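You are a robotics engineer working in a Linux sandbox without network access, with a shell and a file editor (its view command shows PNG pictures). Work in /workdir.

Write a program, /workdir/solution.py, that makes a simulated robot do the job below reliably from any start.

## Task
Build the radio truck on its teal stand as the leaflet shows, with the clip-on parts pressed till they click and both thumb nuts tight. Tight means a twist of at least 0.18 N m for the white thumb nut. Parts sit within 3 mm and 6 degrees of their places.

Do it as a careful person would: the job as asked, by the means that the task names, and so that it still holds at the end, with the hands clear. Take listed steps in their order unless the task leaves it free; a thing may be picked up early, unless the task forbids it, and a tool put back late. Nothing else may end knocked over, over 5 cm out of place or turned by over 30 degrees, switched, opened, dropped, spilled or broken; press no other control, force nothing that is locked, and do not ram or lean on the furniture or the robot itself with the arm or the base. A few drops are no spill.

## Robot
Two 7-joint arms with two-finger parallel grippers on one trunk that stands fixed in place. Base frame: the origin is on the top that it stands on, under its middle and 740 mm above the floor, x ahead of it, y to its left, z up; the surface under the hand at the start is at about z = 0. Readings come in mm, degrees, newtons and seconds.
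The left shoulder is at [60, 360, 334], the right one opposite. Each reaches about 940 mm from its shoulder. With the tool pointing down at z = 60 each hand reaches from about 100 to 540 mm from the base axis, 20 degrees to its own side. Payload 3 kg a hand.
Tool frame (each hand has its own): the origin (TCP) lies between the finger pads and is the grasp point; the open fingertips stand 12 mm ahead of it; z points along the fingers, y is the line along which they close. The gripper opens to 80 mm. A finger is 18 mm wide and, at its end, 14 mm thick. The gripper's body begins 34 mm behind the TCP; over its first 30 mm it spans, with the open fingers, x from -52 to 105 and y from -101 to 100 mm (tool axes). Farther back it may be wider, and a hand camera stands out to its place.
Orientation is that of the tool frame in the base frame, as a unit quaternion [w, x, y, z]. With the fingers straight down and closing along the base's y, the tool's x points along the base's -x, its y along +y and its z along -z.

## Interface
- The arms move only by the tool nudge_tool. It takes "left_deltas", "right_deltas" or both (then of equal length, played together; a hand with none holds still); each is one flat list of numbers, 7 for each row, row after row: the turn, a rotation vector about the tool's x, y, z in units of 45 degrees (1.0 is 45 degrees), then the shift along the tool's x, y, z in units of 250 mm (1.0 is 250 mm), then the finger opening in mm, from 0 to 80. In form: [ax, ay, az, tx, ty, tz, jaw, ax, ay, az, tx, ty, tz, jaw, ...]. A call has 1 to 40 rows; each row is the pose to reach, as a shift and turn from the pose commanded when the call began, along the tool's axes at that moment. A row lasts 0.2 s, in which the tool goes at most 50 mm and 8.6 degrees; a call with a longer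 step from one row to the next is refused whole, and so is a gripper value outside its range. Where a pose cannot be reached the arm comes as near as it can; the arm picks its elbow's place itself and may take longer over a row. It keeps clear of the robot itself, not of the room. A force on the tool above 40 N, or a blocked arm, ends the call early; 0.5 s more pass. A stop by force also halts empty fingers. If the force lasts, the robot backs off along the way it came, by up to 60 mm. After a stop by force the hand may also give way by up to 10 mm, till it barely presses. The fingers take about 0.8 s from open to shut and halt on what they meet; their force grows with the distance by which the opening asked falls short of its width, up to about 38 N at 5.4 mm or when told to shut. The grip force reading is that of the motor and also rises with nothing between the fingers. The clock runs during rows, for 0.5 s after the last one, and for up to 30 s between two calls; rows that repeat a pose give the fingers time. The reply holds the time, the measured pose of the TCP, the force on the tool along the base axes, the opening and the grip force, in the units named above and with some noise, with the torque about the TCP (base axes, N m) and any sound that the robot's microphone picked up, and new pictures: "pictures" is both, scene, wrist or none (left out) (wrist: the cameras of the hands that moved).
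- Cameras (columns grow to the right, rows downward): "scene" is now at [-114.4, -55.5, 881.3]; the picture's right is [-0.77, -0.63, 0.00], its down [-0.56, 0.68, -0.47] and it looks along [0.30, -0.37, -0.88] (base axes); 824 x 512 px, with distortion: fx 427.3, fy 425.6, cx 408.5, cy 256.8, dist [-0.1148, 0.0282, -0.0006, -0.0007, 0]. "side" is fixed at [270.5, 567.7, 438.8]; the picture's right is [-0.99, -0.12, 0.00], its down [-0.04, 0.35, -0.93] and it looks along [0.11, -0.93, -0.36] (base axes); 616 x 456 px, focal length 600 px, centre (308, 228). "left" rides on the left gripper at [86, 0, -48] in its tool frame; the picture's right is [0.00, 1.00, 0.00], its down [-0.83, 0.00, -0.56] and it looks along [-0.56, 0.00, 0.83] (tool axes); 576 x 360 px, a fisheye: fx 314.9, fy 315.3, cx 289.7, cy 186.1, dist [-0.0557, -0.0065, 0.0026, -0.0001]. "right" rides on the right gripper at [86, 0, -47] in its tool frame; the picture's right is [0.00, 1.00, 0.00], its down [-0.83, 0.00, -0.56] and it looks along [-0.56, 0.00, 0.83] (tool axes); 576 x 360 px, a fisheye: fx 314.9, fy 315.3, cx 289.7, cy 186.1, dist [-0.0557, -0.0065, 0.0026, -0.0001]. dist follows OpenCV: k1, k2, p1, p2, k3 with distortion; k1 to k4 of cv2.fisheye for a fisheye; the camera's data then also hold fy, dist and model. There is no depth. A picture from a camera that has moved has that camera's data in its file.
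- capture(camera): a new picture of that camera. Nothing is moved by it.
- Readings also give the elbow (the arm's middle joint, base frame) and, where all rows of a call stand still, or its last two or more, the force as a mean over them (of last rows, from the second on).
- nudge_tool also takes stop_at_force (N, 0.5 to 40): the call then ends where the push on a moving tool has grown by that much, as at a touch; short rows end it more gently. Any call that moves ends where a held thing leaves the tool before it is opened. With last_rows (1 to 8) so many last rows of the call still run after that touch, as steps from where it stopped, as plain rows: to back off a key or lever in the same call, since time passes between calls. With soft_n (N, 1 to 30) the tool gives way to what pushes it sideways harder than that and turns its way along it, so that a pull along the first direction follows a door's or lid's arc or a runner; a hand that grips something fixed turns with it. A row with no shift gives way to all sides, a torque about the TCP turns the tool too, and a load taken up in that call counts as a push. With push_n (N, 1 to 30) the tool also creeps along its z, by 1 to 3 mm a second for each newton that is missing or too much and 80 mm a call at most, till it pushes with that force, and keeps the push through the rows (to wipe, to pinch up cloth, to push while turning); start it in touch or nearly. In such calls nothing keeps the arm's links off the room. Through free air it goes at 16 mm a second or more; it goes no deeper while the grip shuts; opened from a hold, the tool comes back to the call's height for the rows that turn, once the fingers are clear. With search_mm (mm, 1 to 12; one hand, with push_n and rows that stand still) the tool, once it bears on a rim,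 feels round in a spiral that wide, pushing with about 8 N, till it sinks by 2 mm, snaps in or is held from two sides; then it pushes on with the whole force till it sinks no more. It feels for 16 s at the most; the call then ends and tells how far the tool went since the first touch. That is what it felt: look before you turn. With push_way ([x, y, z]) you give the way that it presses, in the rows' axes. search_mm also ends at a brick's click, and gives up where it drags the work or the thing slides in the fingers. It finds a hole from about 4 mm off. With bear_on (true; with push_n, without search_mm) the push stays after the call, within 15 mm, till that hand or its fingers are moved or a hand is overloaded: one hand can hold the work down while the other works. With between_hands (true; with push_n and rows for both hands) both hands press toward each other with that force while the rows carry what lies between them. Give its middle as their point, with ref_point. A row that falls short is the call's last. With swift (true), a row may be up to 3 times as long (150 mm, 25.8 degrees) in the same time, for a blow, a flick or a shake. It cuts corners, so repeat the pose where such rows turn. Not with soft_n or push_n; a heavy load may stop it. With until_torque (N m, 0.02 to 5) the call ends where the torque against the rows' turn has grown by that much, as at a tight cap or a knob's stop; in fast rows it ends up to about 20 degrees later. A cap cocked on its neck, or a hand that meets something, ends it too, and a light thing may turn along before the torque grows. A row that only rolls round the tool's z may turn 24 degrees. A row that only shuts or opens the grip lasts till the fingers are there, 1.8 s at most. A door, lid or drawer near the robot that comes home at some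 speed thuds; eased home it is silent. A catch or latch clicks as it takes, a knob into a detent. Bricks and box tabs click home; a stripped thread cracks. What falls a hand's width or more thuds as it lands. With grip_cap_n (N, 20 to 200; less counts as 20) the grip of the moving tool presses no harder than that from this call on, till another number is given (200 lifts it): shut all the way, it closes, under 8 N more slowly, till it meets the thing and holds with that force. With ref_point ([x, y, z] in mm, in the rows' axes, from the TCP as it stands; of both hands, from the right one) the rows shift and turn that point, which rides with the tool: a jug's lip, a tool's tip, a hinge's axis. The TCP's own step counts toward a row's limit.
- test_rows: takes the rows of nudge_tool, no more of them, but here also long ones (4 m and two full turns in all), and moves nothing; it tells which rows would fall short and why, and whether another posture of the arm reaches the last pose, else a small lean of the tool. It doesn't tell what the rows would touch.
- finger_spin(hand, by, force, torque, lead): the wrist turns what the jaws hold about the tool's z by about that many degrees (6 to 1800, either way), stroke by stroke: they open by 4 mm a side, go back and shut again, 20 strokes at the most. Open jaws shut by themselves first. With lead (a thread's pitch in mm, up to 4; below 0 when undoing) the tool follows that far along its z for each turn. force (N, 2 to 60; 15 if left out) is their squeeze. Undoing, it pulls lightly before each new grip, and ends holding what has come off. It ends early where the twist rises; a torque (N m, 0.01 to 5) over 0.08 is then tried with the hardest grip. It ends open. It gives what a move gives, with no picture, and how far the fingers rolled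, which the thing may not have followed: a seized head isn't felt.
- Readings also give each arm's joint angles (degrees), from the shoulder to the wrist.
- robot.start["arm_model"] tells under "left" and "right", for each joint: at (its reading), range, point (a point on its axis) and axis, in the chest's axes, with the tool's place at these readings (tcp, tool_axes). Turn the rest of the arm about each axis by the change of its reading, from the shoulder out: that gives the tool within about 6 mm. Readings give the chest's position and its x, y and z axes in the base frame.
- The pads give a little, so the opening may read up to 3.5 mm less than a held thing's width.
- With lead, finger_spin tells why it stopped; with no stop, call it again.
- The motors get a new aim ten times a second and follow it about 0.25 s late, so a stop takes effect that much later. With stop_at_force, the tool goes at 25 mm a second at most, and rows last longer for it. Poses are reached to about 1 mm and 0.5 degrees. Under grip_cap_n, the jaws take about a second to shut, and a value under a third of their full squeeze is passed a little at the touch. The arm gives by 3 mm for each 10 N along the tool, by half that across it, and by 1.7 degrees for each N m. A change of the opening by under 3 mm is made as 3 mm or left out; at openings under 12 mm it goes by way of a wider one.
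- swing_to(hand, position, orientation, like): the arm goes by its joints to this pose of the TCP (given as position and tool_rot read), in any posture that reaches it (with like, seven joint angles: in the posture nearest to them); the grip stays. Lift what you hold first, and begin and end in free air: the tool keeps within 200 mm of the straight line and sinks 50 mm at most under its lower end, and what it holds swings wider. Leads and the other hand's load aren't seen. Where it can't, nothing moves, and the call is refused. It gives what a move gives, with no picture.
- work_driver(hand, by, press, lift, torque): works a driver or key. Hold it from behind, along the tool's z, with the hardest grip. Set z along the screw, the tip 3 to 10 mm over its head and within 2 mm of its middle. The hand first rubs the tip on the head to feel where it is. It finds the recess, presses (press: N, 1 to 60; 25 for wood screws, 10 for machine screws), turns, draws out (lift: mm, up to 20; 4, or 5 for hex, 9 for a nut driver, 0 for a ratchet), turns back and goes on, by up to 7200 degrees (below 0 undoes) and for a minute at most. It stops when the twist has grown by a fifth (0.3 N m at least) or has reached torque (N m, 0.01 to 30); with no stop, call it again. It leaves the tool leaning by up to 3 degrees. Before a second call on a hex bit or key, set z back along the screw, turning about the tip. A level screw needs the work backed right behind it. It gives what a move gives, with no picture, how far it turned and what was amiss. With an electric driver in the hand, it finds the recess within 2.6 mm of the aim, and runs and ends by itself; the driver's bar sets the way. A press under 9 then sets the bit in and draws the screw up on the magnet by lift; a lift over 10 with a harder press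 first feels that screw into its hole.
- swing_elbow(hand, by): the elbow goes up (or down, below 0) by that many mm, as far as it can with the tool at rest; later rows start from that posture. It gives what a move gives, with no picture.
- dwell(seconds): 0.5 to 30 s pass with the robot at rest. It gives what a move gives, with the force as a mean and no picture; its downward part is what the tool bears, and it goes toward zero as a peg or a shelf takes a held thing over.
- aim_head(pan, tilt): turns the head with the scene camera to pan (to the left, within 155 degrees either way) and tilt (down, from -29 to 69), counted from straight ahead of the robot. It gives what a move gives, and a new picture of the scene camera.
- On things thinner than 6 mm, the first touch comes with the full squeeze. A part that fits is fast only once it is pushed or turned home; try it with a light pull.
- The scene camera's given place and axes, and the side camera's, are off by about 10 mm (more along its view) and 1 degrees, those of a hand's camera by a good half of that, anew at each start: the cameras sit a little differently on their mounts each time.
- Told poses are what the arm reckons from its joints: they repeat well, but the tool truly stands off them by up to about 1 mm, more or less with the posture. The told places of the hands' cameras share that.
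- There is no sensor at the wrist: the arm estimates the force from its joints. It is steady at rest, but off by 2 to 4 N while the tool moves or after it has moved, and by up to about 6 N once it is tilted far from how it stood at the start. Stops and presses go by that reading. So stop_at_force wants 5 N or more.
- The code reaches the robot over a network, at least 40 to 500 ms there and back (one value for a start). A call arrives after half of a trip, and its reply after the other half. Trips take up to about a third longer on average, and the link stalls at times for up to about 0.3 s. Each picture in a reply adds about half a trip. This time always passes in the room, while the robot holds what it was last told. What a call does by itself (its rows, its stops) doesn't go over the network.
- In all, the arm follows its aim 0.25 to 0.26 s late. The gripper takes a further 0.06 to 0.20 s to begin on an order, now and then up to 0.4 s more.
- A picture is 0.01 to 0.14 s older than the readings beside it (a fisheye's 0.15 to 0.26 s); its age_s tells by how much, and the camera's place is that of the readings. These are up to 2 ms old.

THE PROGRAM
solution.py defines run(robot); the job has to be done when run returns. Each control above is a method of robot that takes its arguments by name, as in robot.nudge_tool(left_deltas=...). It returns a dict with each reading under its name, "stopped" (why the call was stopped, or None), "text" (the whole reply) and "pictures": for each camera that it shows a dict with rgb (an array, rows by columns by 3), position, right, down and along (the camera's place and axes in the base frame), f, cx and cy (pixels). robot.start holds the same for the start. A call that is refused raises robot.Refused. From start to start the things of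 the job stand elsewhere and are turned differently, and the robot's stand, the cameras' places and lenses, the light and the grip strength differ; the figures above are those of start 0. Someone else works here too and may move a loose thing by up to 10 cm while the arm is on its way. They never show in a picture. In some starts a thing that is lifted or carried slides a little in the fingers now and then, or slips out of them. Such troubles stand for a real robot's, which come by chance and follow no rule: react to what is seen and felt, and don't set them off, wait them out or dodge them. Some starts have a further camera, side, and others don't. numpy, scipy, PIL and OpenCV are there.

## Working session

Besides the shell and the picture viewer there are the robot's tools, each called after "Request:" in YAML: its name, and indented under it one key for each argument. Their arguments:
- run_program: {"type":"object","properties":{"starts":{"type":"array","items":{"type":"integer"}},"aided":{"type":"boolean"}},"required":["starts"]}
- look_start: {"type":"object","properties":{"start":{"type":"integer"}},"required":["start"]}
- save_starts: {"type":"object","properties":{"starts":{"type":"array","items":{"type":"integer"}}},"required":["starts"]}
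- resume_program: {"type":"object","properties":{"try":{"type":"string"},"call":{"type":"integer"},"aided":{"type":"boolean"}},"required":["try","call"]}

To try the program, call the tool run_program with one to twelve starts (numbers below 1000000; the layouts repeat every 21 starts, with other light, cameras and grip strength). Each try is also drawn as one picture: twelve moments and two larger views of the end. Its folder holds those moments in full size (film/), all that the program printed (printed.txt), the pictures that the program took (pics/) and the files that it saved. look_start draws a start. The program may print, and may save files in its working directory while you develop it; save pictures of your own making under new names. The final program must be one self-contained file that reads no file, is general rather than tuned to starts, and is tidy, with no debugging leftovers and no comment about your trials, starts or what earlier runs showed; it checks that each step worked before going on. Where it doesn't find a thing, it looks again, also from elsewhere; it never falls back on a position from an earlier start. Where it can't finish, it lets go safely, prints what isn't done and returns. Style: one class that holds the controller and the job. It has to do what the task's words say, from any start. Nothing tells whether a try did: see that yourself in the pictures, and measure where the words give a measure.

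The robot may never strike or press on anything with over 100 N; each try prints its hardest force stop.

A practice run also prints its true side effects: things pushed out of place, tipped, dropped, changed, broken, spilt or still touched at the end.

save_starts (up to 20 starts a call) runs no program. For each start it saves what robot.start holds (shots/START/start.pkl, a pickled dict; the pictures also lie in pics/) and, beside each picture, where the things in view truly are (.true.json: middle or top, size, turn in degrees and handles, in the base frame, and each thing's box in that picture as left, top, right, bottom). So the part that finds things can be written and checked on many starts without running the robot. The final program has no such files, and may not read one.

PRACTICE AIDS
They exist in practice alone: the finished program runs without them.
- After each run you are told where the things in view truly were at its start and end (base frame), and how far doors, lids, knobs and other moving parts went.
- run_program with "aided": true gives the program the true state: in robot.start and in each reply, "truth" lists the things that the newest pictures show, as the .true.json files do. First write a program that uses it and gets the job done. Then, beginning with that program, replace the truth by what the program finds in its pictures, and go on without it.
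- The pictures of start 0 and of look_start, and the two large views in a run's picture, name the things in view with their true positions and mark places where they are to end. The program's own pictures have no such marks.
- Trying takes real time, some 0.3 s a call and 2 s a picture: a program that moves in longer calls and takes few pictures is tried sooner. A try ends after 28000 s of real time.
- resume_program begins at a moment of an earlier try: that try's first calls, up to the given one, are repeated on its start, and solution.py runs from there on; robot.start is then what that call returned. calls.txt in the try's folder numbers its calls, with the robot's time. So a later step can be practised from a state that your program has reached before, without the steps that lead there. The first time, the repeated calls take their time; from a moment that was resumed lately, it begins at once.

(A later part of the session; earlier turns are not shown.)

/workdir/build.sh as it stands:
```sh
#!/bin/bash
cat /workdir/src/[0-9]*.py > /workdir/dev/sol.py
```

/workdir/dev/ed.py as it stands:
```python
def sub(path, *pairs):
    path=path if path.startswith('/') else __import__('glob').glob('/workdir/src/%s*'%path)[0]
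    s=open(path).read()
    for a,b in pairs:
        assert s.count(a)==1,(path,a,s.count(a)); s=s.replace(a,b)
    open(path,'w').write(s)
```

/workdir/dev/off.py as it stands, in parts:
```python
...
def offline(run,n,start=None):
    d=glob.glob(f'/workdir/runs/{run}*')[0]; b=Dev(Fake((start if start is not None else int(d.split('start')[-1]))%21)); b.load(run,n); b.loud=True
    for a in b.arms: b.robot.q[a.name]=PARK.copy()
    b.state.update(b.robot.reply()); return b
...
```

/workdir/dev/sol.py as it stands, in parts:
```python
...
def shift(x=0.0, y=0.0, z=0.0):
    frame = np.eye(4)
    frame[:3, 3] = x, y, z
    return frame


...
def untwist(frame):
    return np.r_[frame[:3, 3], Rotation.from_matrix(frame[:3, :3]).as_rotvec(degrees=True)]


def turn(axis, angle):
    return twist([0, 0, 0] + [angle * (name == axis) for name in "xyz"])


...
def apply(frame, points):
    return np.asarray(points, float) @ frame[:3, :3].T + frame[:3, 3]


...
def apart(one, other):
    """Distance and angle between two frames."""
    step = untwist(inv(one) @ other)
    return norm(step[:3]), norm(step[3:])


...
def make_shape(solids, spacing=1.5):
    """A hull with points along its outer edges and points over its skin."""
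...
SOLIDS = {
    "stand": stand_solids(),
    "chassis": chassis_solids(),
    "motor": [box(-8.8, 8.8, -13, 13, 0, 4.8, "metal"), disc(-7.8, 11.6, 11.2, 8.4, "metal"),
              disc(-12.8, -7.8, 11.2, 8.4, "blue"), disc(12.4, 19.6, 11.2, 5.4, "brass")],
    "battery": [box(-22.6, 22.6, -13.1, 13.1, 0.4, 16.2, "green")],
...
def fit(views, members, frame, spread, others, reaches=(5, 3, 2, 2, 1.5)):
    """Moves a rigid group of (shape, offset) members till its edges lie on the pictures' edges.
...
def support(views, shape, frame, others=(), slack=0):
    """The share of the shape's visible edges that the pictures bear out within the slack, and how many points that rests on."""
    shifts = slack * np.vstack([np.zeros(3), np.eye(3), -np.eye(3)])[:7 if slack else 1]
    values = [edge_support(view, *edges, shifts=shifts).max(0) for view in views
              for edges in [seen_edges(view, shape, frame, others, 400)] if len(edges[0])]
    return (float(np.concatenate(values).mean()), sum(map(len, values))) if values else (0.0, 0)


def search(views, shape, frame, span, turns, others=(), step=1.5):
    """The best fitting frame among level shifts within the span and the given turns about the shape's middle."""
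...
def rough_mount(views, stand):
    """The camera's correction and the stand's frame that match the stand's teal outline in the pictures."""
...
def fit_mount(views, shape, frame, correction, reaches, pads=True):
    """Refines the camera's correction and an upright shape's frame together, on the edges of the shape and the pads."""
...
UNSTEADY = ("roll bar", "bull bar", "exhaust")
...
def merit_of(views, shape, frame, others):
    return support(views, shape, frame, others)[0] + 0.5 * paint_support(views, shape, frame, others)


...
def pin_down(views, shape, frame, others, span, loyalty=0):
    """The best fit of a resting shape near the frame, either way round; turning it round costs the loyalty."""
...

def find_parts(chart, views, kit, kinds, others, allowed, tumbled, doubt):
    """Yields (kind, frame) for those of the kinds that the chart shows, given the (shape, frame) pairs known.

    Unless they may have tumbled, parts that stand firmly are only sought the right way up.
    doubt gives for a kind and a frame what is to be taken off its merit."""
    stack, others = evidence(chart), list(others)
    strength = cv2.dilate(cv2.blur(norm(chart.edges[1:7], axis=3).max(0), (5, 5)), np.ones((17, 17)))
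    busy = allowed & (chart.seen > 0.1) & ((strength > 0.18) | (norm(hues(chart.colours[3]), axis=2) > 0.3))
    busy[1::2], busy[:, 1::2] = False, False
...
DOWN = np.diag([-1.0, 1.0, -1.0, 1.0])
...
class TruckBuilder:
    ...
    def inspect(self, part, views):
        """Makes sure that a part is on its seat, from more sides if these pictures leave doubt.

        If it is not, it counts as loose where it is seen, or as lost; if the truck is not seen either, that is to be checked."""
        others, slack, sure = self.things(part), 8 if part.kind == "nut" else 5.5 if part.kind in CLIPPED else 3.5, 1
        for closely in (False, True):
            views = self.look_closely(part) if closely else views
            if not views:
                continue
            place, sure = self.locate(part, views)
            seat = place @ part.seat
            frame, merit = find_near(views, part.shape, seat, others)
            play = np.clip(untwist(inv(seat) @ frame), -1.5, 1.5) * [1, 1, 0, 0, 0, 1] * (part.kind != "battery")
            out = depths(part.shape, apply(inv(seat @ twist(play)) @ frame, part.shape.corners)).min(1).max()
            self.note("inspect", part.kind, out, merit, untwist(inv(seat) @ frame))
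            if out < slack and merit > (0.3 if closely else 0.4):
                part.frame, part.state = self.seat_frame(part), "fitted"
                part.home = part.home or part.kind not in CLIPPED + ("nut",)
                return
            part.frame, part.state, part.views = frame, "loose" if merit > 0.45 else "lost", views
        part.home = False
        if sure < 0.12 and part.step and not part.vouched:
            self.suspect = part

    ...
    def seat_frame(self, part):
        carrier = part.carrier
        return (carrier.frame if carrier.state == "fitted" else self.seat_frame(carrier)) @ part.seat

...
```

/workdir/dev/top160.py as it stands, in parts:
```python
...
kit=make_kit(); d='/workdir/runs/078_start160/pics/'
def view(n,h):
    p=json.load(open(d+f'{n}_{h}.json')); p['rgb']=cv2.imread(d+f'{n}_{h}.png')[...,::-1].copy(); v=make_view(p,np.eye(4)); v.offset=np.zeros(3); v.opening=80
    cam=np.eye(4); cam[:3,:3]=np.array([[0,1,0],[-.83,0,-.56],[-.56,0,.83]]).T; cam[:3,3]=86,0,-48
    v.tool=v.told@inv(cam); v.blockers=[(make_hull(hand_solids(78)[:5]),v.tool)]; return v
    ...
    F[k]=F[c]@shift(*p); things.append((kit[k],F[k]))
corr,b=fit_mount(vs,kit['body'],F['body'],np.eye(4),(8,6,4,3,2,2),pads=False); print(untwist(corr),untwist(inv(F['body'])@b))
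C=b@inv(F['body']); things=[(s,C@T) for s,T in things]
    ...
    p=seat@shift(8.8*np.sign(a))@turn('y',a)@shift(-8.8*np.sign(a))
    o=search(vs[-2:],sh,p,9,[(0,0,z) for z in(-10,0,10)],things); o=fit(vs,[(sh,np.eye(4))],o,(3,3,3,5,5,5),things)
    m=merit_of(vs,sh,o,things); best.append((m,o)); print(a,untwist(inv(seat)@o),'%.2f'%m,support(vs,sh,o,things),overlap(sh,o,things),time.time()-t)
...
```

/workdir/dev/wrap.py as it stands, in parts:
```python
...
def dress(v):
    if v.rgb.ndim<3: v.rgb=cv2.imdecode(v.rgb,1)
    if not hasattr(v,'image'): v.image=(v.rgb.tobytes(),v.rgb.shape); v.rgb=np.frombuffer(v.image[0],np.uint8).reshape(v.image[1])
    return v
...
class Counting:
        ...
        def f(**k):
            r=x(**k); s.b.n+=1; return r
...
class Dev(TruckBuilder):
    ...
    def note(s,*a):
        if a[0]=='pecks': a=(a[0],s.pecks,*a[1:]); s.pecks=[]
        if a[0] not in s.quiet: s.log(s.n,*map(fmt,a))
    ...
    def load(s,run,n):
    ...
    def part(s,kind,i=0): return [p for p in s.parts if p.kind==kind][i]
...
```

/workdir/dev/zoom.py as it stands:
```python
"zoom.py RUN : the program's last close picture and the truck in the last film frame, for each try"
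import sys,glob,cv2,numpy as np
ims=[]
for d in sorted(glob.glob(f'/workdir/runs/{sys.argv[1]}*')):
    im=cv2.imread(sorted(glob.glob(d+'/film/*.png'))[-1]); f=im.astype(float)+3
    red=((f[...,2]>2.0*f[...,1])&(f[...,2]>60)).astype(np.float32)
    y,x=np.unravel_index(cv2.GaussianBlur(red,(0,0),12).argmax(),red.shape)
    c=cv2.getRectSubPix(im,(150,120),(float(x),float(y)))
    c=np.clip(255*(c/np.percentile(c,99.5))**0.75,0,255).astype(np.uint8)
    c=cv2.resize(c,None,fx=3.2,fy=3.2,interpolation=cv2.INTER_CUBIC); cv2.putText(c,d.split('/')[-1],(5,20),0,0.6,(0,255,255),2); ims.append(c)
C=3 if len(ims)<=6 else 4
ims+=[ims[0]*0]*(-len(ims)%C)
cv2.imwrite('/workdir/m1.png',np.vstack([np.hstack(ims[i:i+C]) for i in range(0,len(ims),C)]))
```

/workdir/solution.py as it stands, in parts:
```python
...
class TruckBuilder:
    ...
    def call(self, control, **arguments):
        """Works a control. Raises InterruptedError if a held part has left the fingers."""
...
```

View /workdir/m1.png

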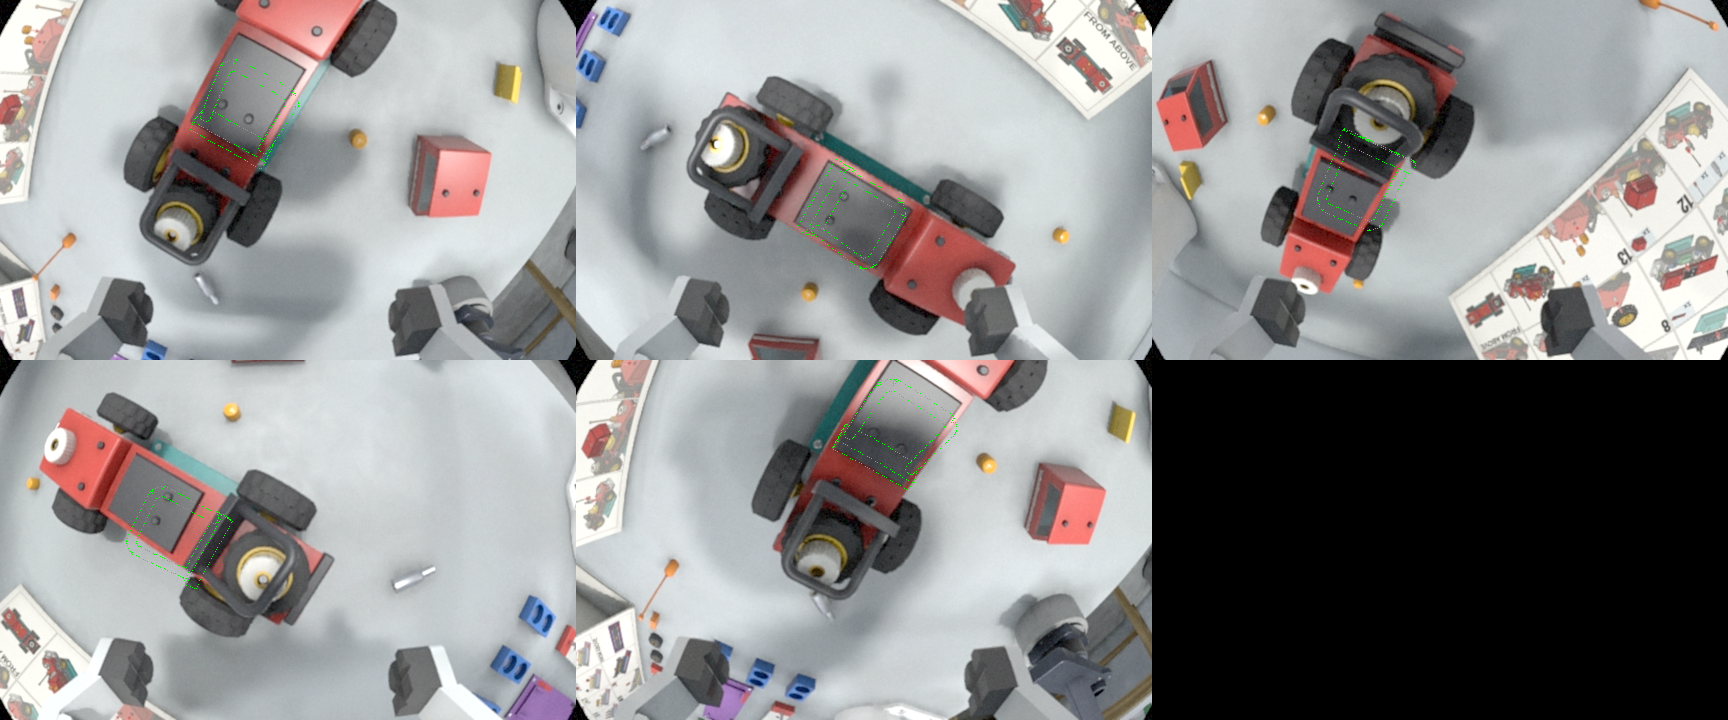

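```bash
cd /workdir/dev; ../py - <<'E'
s=open('top160.py').read()
s=s.replace("corr,b=fit_mount(vs,kit['body'],F['body'],np.eye(4),(8,6,4,3,2,2),pads=False);","up=make_shape([(c+[0,0,56.6],p) for c,p in SOLIDS['body']]+[(c+[90,0,87.6],p) for c,p in SOLIDS['nut']]+[(c+[0,0,0],p) for c,p in SOLIDS['stand'][:1]]); corr,b=fit_mount(vs,up,stand,np.eye(4),(10,8,6,4,3,2,2),pads=False); b=b@shift(z=56.6);")
open('top160.py','w').write(s)
E
../py top160.py
```

```text
[ 6.49 -1.96  5.49 -0.61 -1.52  0.28] [-0.89 -0.35 -0.19  0.    0.   -1.  ]
[-0.46  0.56  0.07  0.22  0.39 -0.88] 0.29329458292658833 0.8950698375701904
-75 [ -0.19   1.83   9.74   0.48 -74.85   0.07] 0.37 (0.1371099054813385, 1645) 0.024691358024691357 1.1094393730163574
-60 [ -0.32   1.44   8.51  -1.61 -61.04  -0.58] 0.41 (0.19888149201869965, 1794) 0.0 1.3218495845794678
-45 [ -0.67   1.49   6.91  -4.08 -47.01  -6.61] 0.38 (0.16681618988513947, 1787) 0.0 1.5295350551605225
-30 [ -8.56  -8.25   4.65  -1.58 -29.32   2.09] 0.27 (0.06244516745209694, 1584) 0.030864197530864196 1.7377023696899414
30 [ 8.56 -2.8   3.56  3.   30.28 -9.3 ] 0.22 (0.08097610622644424, 1729) 0.0 1.9362595081329346
45 [ 9.93 -1.59  7.18  5.51 46.93 -7.01] 0.27 (0.10322950035333633, 1795) 0.0 2.128781795501709
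60 [ 8.2  -3.31  7.63  0.26 59.41 -2.55] 0.26 (0.12260156124830246, 1821) 0.0 2.340639352798462
75 [15.55  7.38  7.79 -0.74 75.72  0.72] 0.27 (0.09732859581708908, 1742) 0.0 2.5479414463043213
90 [16.18  3.25  7.6   0.58 88.5   0.68] 0.33 (0.14005957543849945, 1637) 0.0 2.7470474243164062
```

View /workdir/m1.png

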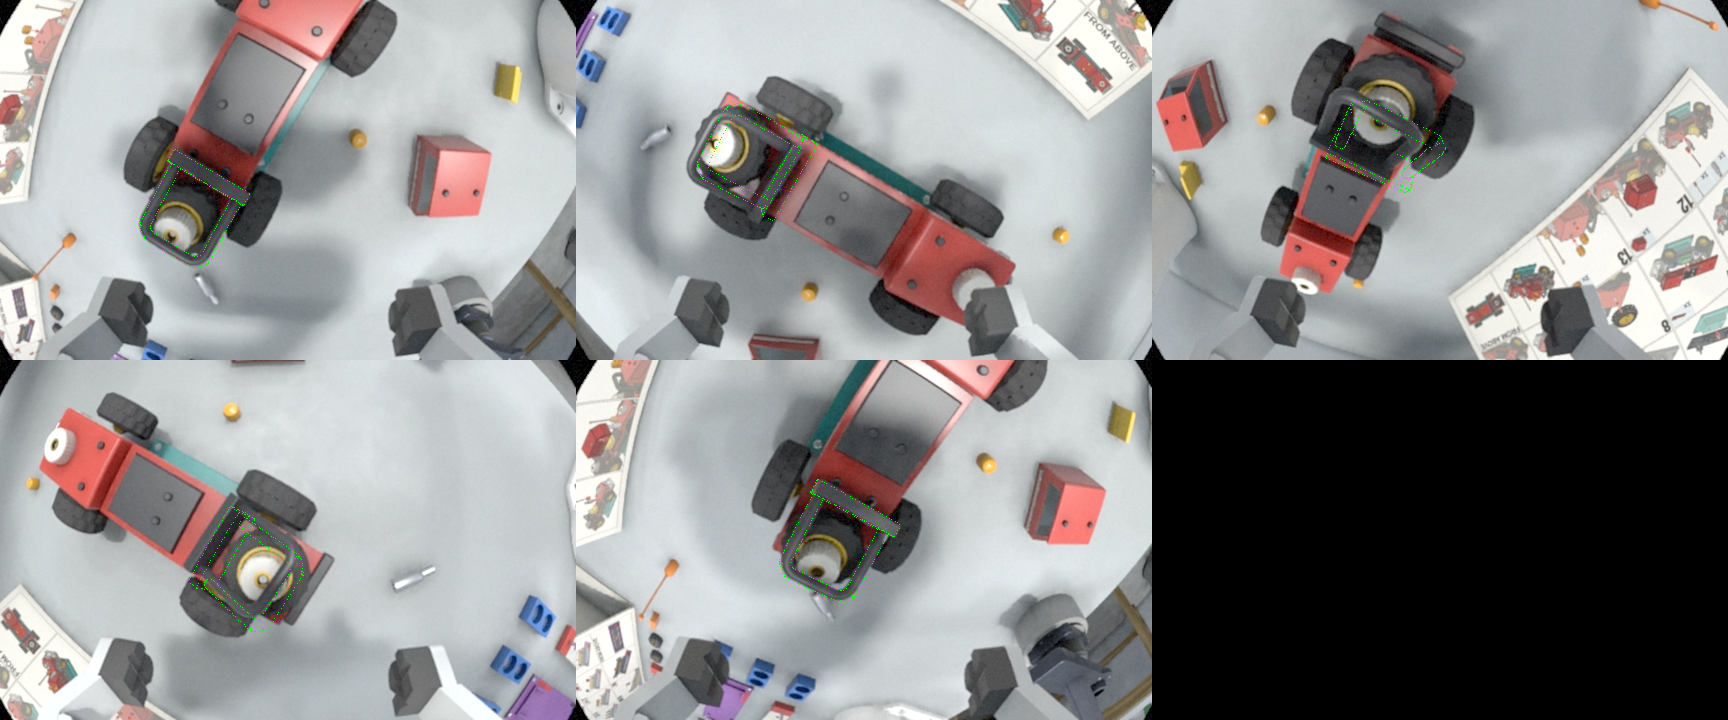

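```bash
cd /workdir/dev; ls ../runs/078_start160/pics | grep png | sort -n | head -16 | tr '\n' ' '; ../py - <<'E'
s=open('top160.py').read()
i=s.index("up=make_shape"); j=s.index("b=b@shift(z=56.6);")
s=s[:i]+"""ns=sorted(int(f.split('/')[-1][:-9]) for f in glob.glob(d+'*_left.png'))[1:6]; cal=[view(n,'left') for n in ns]; corr,b=rough_mount(cal,kit['stand']); corr,b=fit_mount(cal,kit['stand'],b,corr,(6,4,3,2,2,1.5),pads=False); b=min((b,b@turn('z',180)),key=lambda x:apart(x,stand)[1])
for v in vs: v.frame=v.told@corr
"""+s[j:]
open('top160.py','w').write(s)
E
../py top160.py
```

```text
000_left.png 000_right.png 000_scene.png 000_side.png 008_left.png 012_left.png 016_left.png 020_left.png 024_left.png 027_left.png 030_left.png 033_left.png 035_left.png 038_left.png 040_left.png 043_left.png Traceback (most recent call last):
  File "/workdir/dev/top160.py", line 13, in <module>
    ns=sorted(int(f.split('/')[-1][:-9]) for f in glob.glob(d+'*_left.png'))[1:6]; cal=[view(n,'left') for n in ns]; corr,b=rough_mount(cal,kit['stand']); corr,b=fit_mount(cal,kit['stand'],b,corr,(6,4,3,2,2,1.5),pads=False); b=min((b,b@turn('z',180)),key=lambda x:apart(x,stand)[1])
                                                                                        ~~~~^^^^^^^^^^
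  File "/workdir/dev/top160.py", line 6, in view
    p=json.load(open(d+f'{n}_{h}.json')); p['rgb']=cv2.imread(d+f'{n}_{h}.png')[...,::-1].copy(); v=make_view(p,np.eye(4)); v.offset=np.zeros(3); v.opening=80
                ~~~~^^^^^^^^^^^^^^^^^^^
FileNotFoundError: [Errno 2] No such file or directory: '/workdir/runs/078_start160/pics/8_left.json'
```

View /workdir/m1.png

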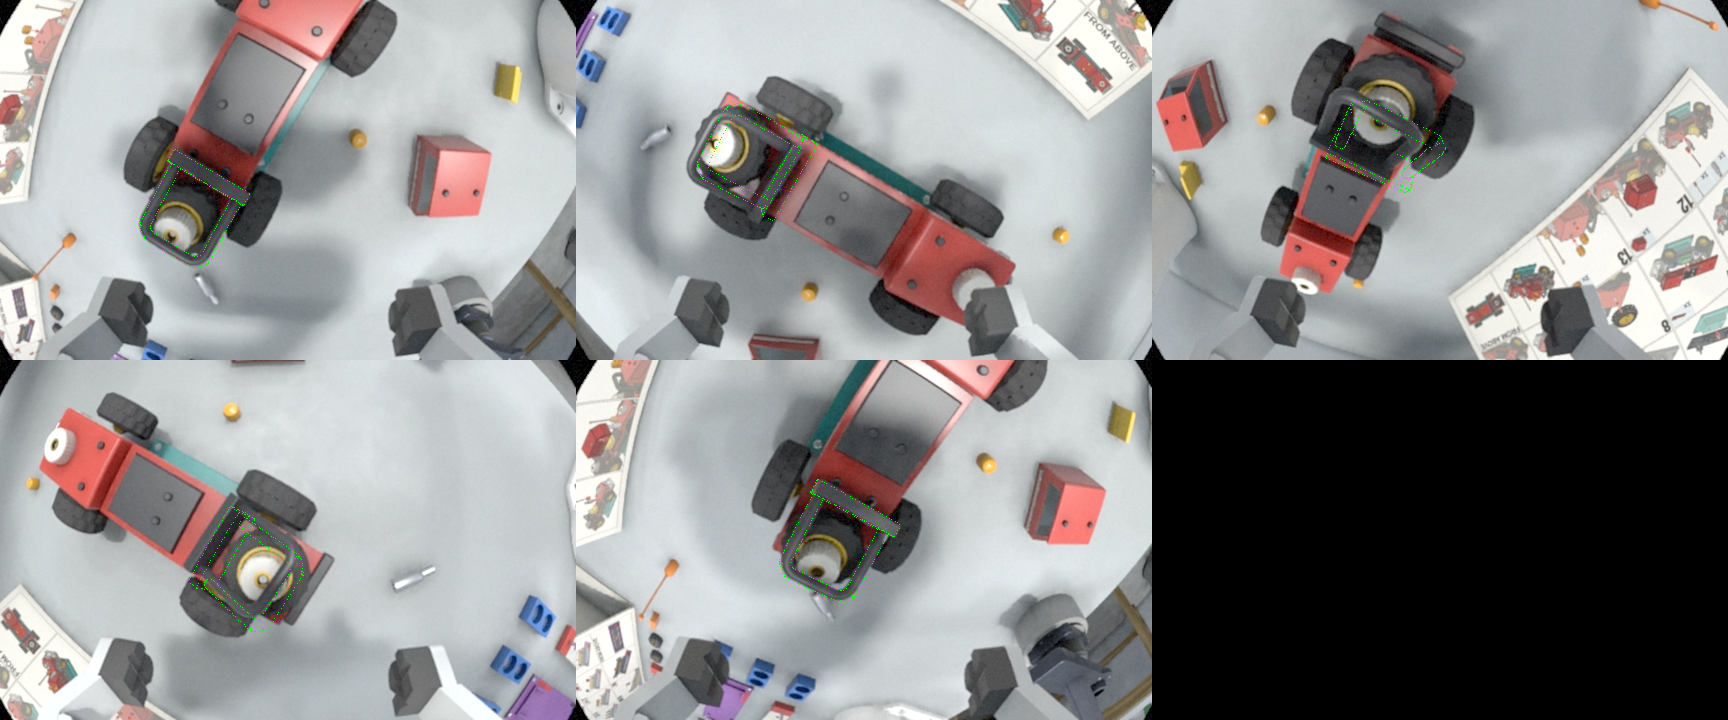

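```bash
cd /workdir/dev; sed -i "s/{n}_{h}/{n:03d}_{h}/g; s/search(vs\[-2:\]/search(vs/" top160.py; ../py top160.py
```

```text
[ 6.8   0.93  6.28 -0.54  0.14 -0.55] [ 0.27 -0.41 -0.04  0.    0.   -0.16]
[-0.63 -0.77  0.15 -0.14  0.99 -0.79] 0.32643812987884896 0.8815369606018066
-75 [  1.02  -4.79   8.28  -2.19 -75.34  -0.53] 0.48 (0.2537936568260193, 1558) 0.021604938271604937 1.1415398120880127
-60 [ -2.04  -4.44   7.    -1.16 -59.17  -4.29] 0.70 (0.449366956949234, 1788) 0.0 1.3875837326049805
-45 [ -2.43  -5.37   5.87  -2.55 -47.17 -11.14] 0.44 (0.20679521560668945, 1783) 0.0 1.6221418380737305
-30 [ -7.71  -4.37   4.11  -2.96 -29.73  -6.7 ] 0.45 (0.19678954780101776, 1623) 0.018518518518518517 1.8500232696533203
30 [ 6.66  1.59  2.8   0.06 29.71 -2.31] 0.29 (0.18644285202026367, 1716) 0.0 2.0782697200775146
45 [ 7.02 -0.46  5.59 -1.66 45.97 -0.92] 0.28 (0.1685808002948761, 1802) 0.0 2.3172097206115723
60 [ 7.62 -0.32  8.79 -1.63 61.6  -1.55] 0.31 (0.2344302237033844, 1819) 0.0 2.55326247215271
75 [ 9.32 -1.07  8.87  0.2  74.03  2.09] 0.28 (0.18196289241313934, 1754) 0.0 2.7787864208221436
90 [15.99  2.69 10.16 -0.43 89.81  0.35] 0.41 (0.19908516108989716, 1790) 0.0 3.0173428058624268
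```

View /workdir/m1.png

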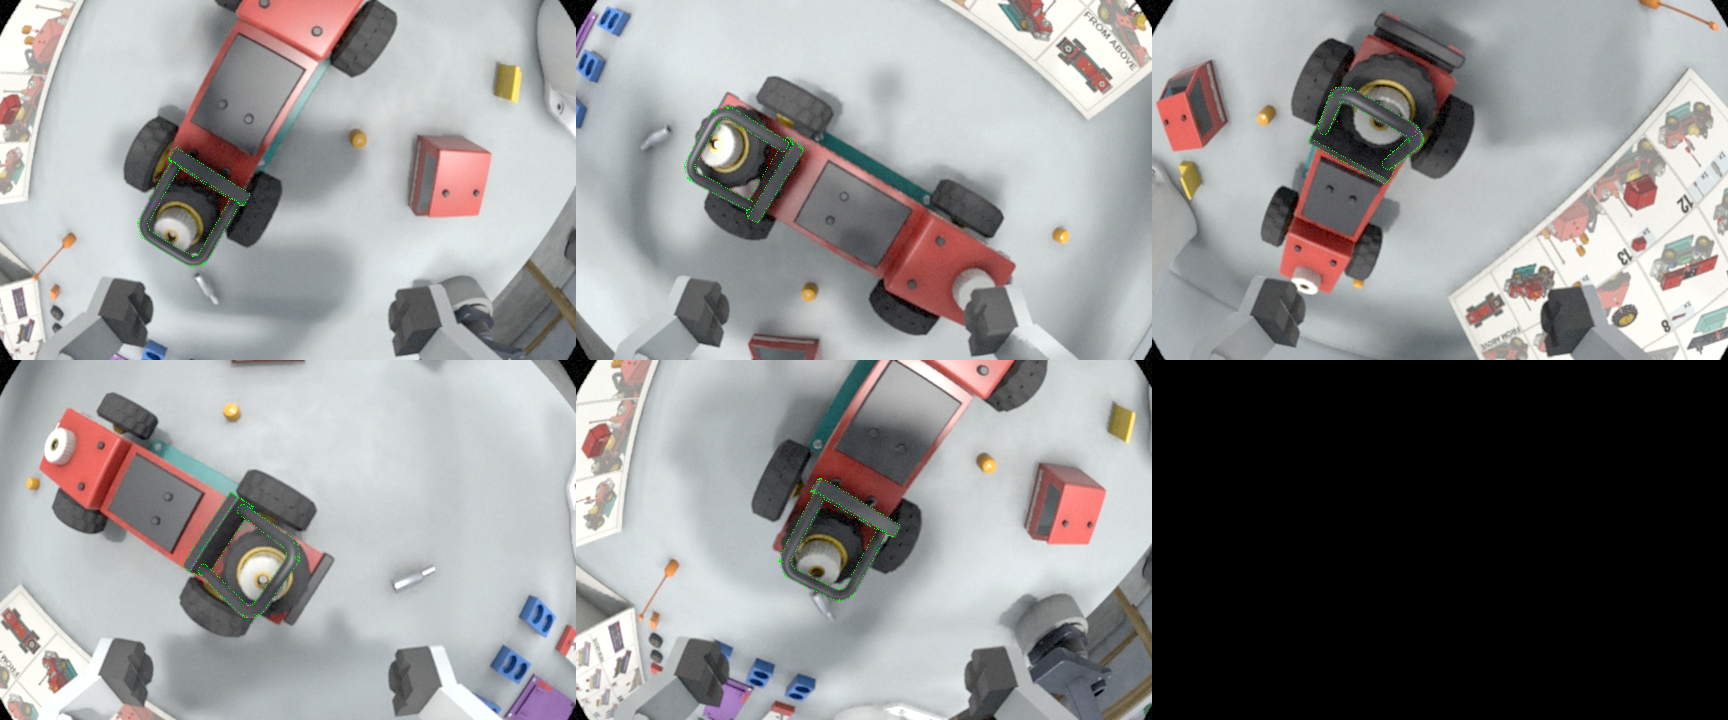

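```bash
cd /workdir/dev; cat > /tmp/e3.py <<'E'
from ed import sub
sub('35_', ('''def find_parts(chart''','''def find_toppled(views, shape, seat, others):
    """The frame of a part that may have toppled forward or backward from its seat, and the merit of that fit."""
    options = []
    for angle in np.r_[-90:-29:15, 30:91:15]:
        frame = seat @ turn("y", angle)
        frame = shift(z=seat[2, 3] - apply(frame, shape.corners)[:, 2].min()) @ frame
        frame = search(views, shape, frame, 15, np.outer((-16, -8, 0, 8, 16), (0, 0, 1)), others)
        options.append(fit(views, [(shape, np.eye(4))], frame, (3, 3, 3, 5, 5, 5), others))
    merits = [merit_of(views, shape, option, others) - 0.1 for option in options]
    return options[np.argmax(merits)], max(merits)


def find_parts(chart'''))
sub('55_', ('''            part.frame, part.state, part.views = frame, "loose" if merit > 0.45 else "lost", views
''','''            if closely and merit <= 0.45 and part.kind in UNSTEADY:
                toppled = find_toppled(views, part.shape, seat, others)
                frame, merit = toppled if toppled[1] > 0.45 else (frame, merit)
                self.note("toppled", untwist(inv(seat) @ toppled[0]), toppled[1])
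            part.frame, part.state, part.views = frame, "loose" if merit > 0.45 else "lost", views
'''))
E
PYTHONPATH=. ../py /tmp/e3.py; cd ..; ./build.sh; cd dev; grep -a -B1 '== roll bar' ../runs/077_start128/log.txt | cut -c1-80; ls ../runs/077_start128/ | grep state | tr '\n' ' '; cat > top2.py <<'E'
from off import *
vs,things,seat=pickle.load(open('/tmp/t160.pkl','rb')); vs=[dress(v) for v in vs]
import sys
b=offline('077_start128',int(sys.argv[1])); p=b.part('roll bar')
t=time.time(); f,m=find_toppled(vs,p.shape,seat,things); print(untwist(inv(seat)@f),m,time.time()-t)
for k in('exhaust','bull bar'):
    s=seat@inv(p.seat)@b.part(k).seat if k=='exhaust' else seat@inv(p.seat)@shift(z=-22.6)@b.part(k).seat
    print(k,find_toppled(vs,b.kit[k],s,things[:8]+things[9:])[1])
for v in vs[:1]:
    g=pin_down([v],p.shape,f,things,6,0.04); print('single',untwist(inv(f)@g),merit_of([v],p.shape,g,things))
p.frame=b.seat_frame(p)@inv(seat)@f; p.state='loose'
for fn in(b.plan_fitting,b.plan_shift):
    t=time.time(); q=fn(p); print(q and (q.arm.name,q.cost,untwist(q.hold@inv(DOWN)),q.gap,[int(np.degrees(np.arccos(-w.goal[2,2]))) for w in(q.pick,q.place)]),time.time()-t)
E
n=$(grep -a -e '-- roll bar' ../runs/077_start128/log.txt | head -1 | cut -d' ' -f1); ../py top2.py $n | cut -c1-200
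```

```text
836 same roll bar 1 
841 == roll bar right 3.83 [10 0 33 73 0 164] 8.00 4.00 [48 48]
state1004.pkl state1032.pkl state106.pkl state142.pkl state161.pkl state199.pkl state217.pkl state252.pkl state276.pkl state294.pkl state322.pkl state349.pkl state376.pkl state404.pkl state441.pkl state555.pkl state557.pkl state584.pkl state658.pkl state697.pkl state733.pkl state773.pkl state821.pkl state85.pkl state866.pkl state895.pkl state938.pkl state966.pkl [ -2.04  -4.44   7.    -1.16 -59.17  -4.3 ] 0.5956145293230595 3.785266160964966
exhaust 0.09735964407031525
bull bar 0.8988575035739704
single [-0.77  0.1  -0.07 -0.07  0.74 -0.86] 0.6395711430202721
('right', np.float64(0.9346688586847762), array([ 3.71,  0.  , 35.94,  0.  , 32.  ,  0.  ]), np.float64(8.0), [27, 32]) 0.2823765277862549
('right', np.float64(1.9022351805698032), array([ 10.51,  -0.  ,  30.12,  95.39,  -0.  , 152.65]), np.float64(8.0), [4, 32]) 1.9485657215118408
```

```bash
cd /workdir/dev; cat > /tmp/e4.py <<'E'
from ed import sub
sub('35_', ('''    merits = [merit_of(views, shape, option, others) - 0.1 for option in options]
''','''    merits = [(merit_of(views, shape, option, others) - 0.1) * (support(views, shape, option, others)[1] > 300) for option in options]
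'''))
E
PYTHONPATH=. ../py /tmp/e4.py; cd ..; ./build.sh; cd dev; ../py top2.py 821 | cut -c1-120; cd ..; ./py dev/zoom.py 078; cat dev/inline.sh
```

```text
[ -2.04  -4.44   7.    -1.16 -59.17  -4.3 ] 0.5956145293230595 4.127686500549316
exhaust 0.09735964407031525
bull bar 0.0
single [-0.77  0.1  -0.07 -0.07  0.74 -0.86] 0.6395711430202721
('right', np.float64(0.9346688586847762), array([ 3.71,  0.  , 35.94,  0.  , 32.  ,  0.  ]), np.float64(8.0), [27, 32]) 
('right', np.float64(1.9022351805698032), array([ 10.51,  -0.  ,  30.12,  95.39,  -0.  , 152.65]), np.float64(8.0), [4, 
#!/bin/bash
# solution.py = sources + logging wrapper in one file
cd /workdir; ./build.sh; { cat dev/sol.py; grep -v "^from sol import\|shots/0/start.pkl" dev/wrap.py; echo "run=runner(lambda b: b.build())"; } > solution.py
```

View /workdir/m1.png

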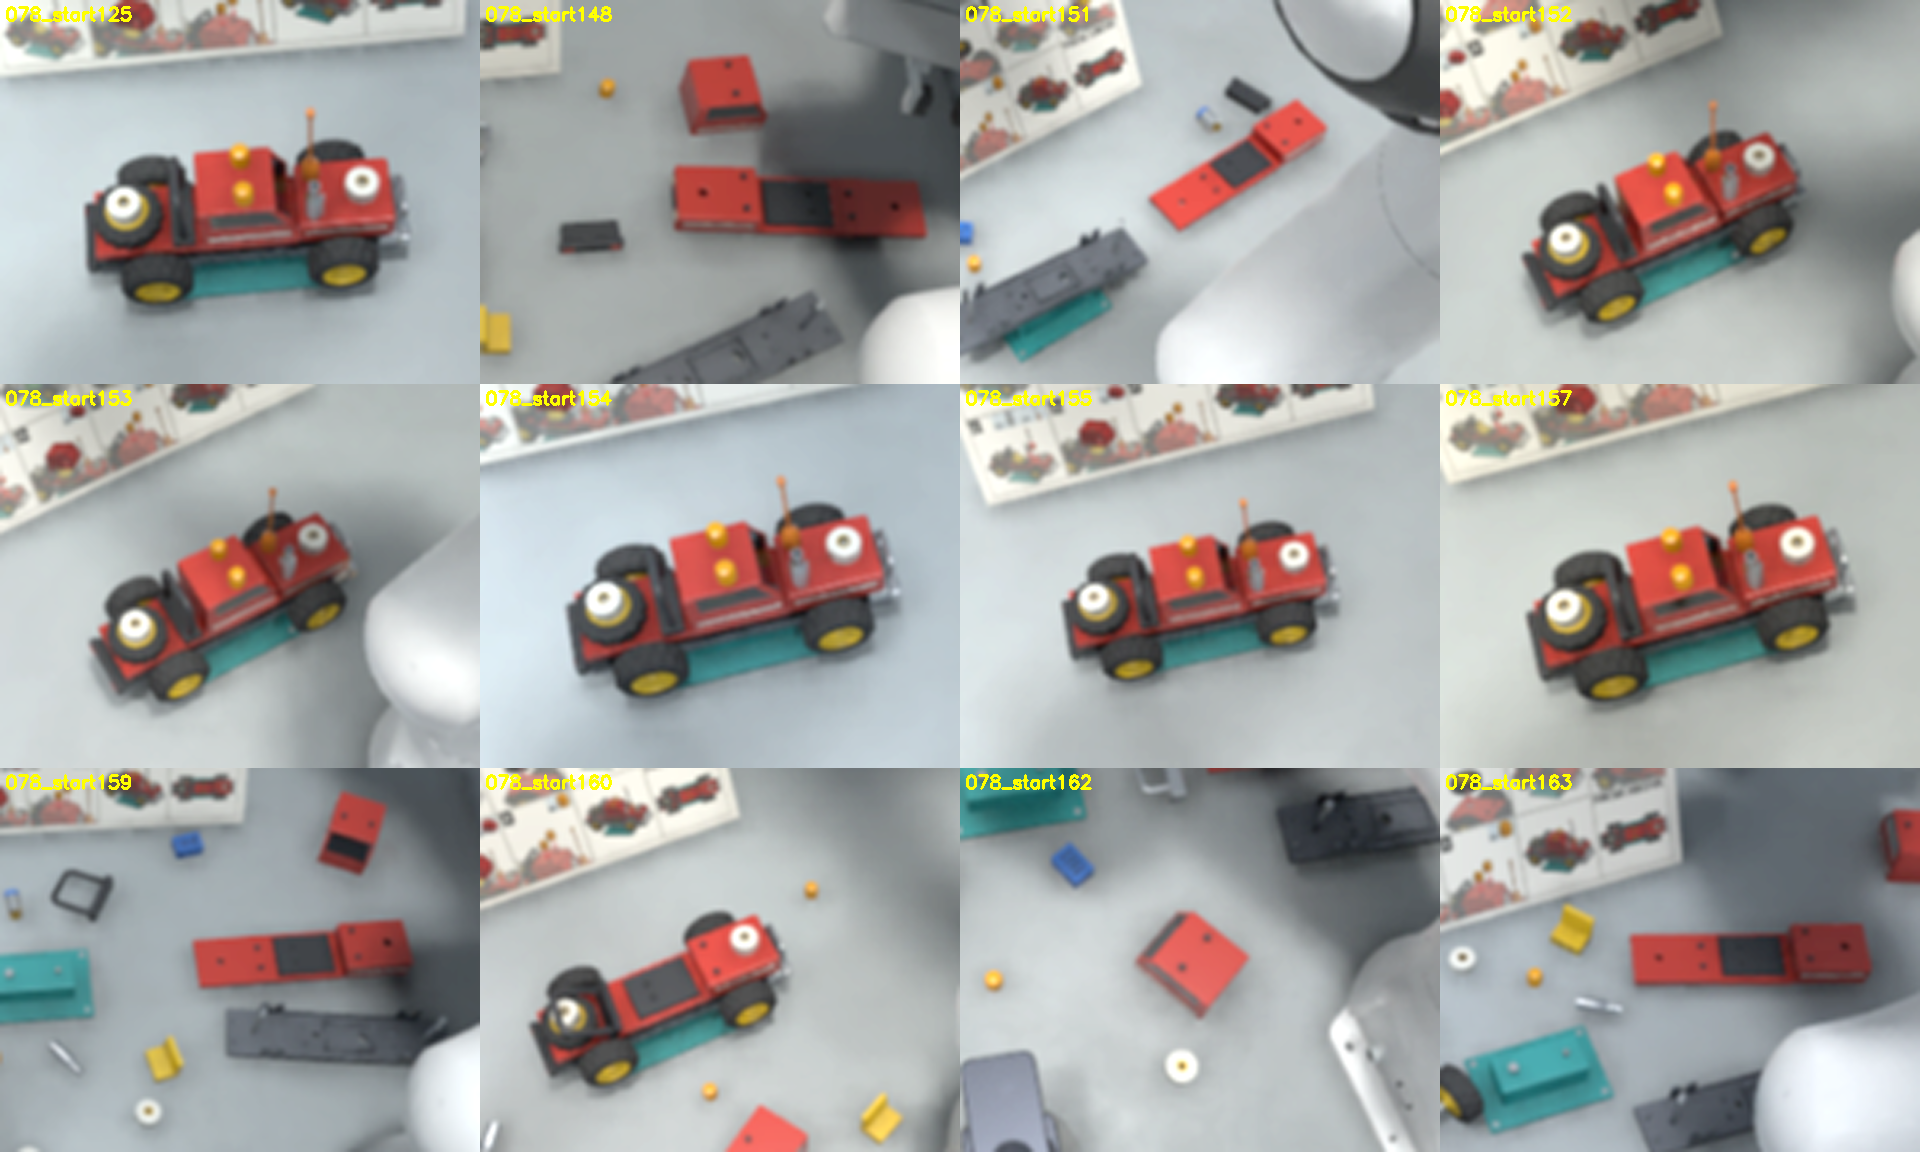

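```bash
cd /workdir; dev/inline.sh; ./py -c "
import ast;ast.parse(open('solution.py').read())"
```

```text
(no output)
```

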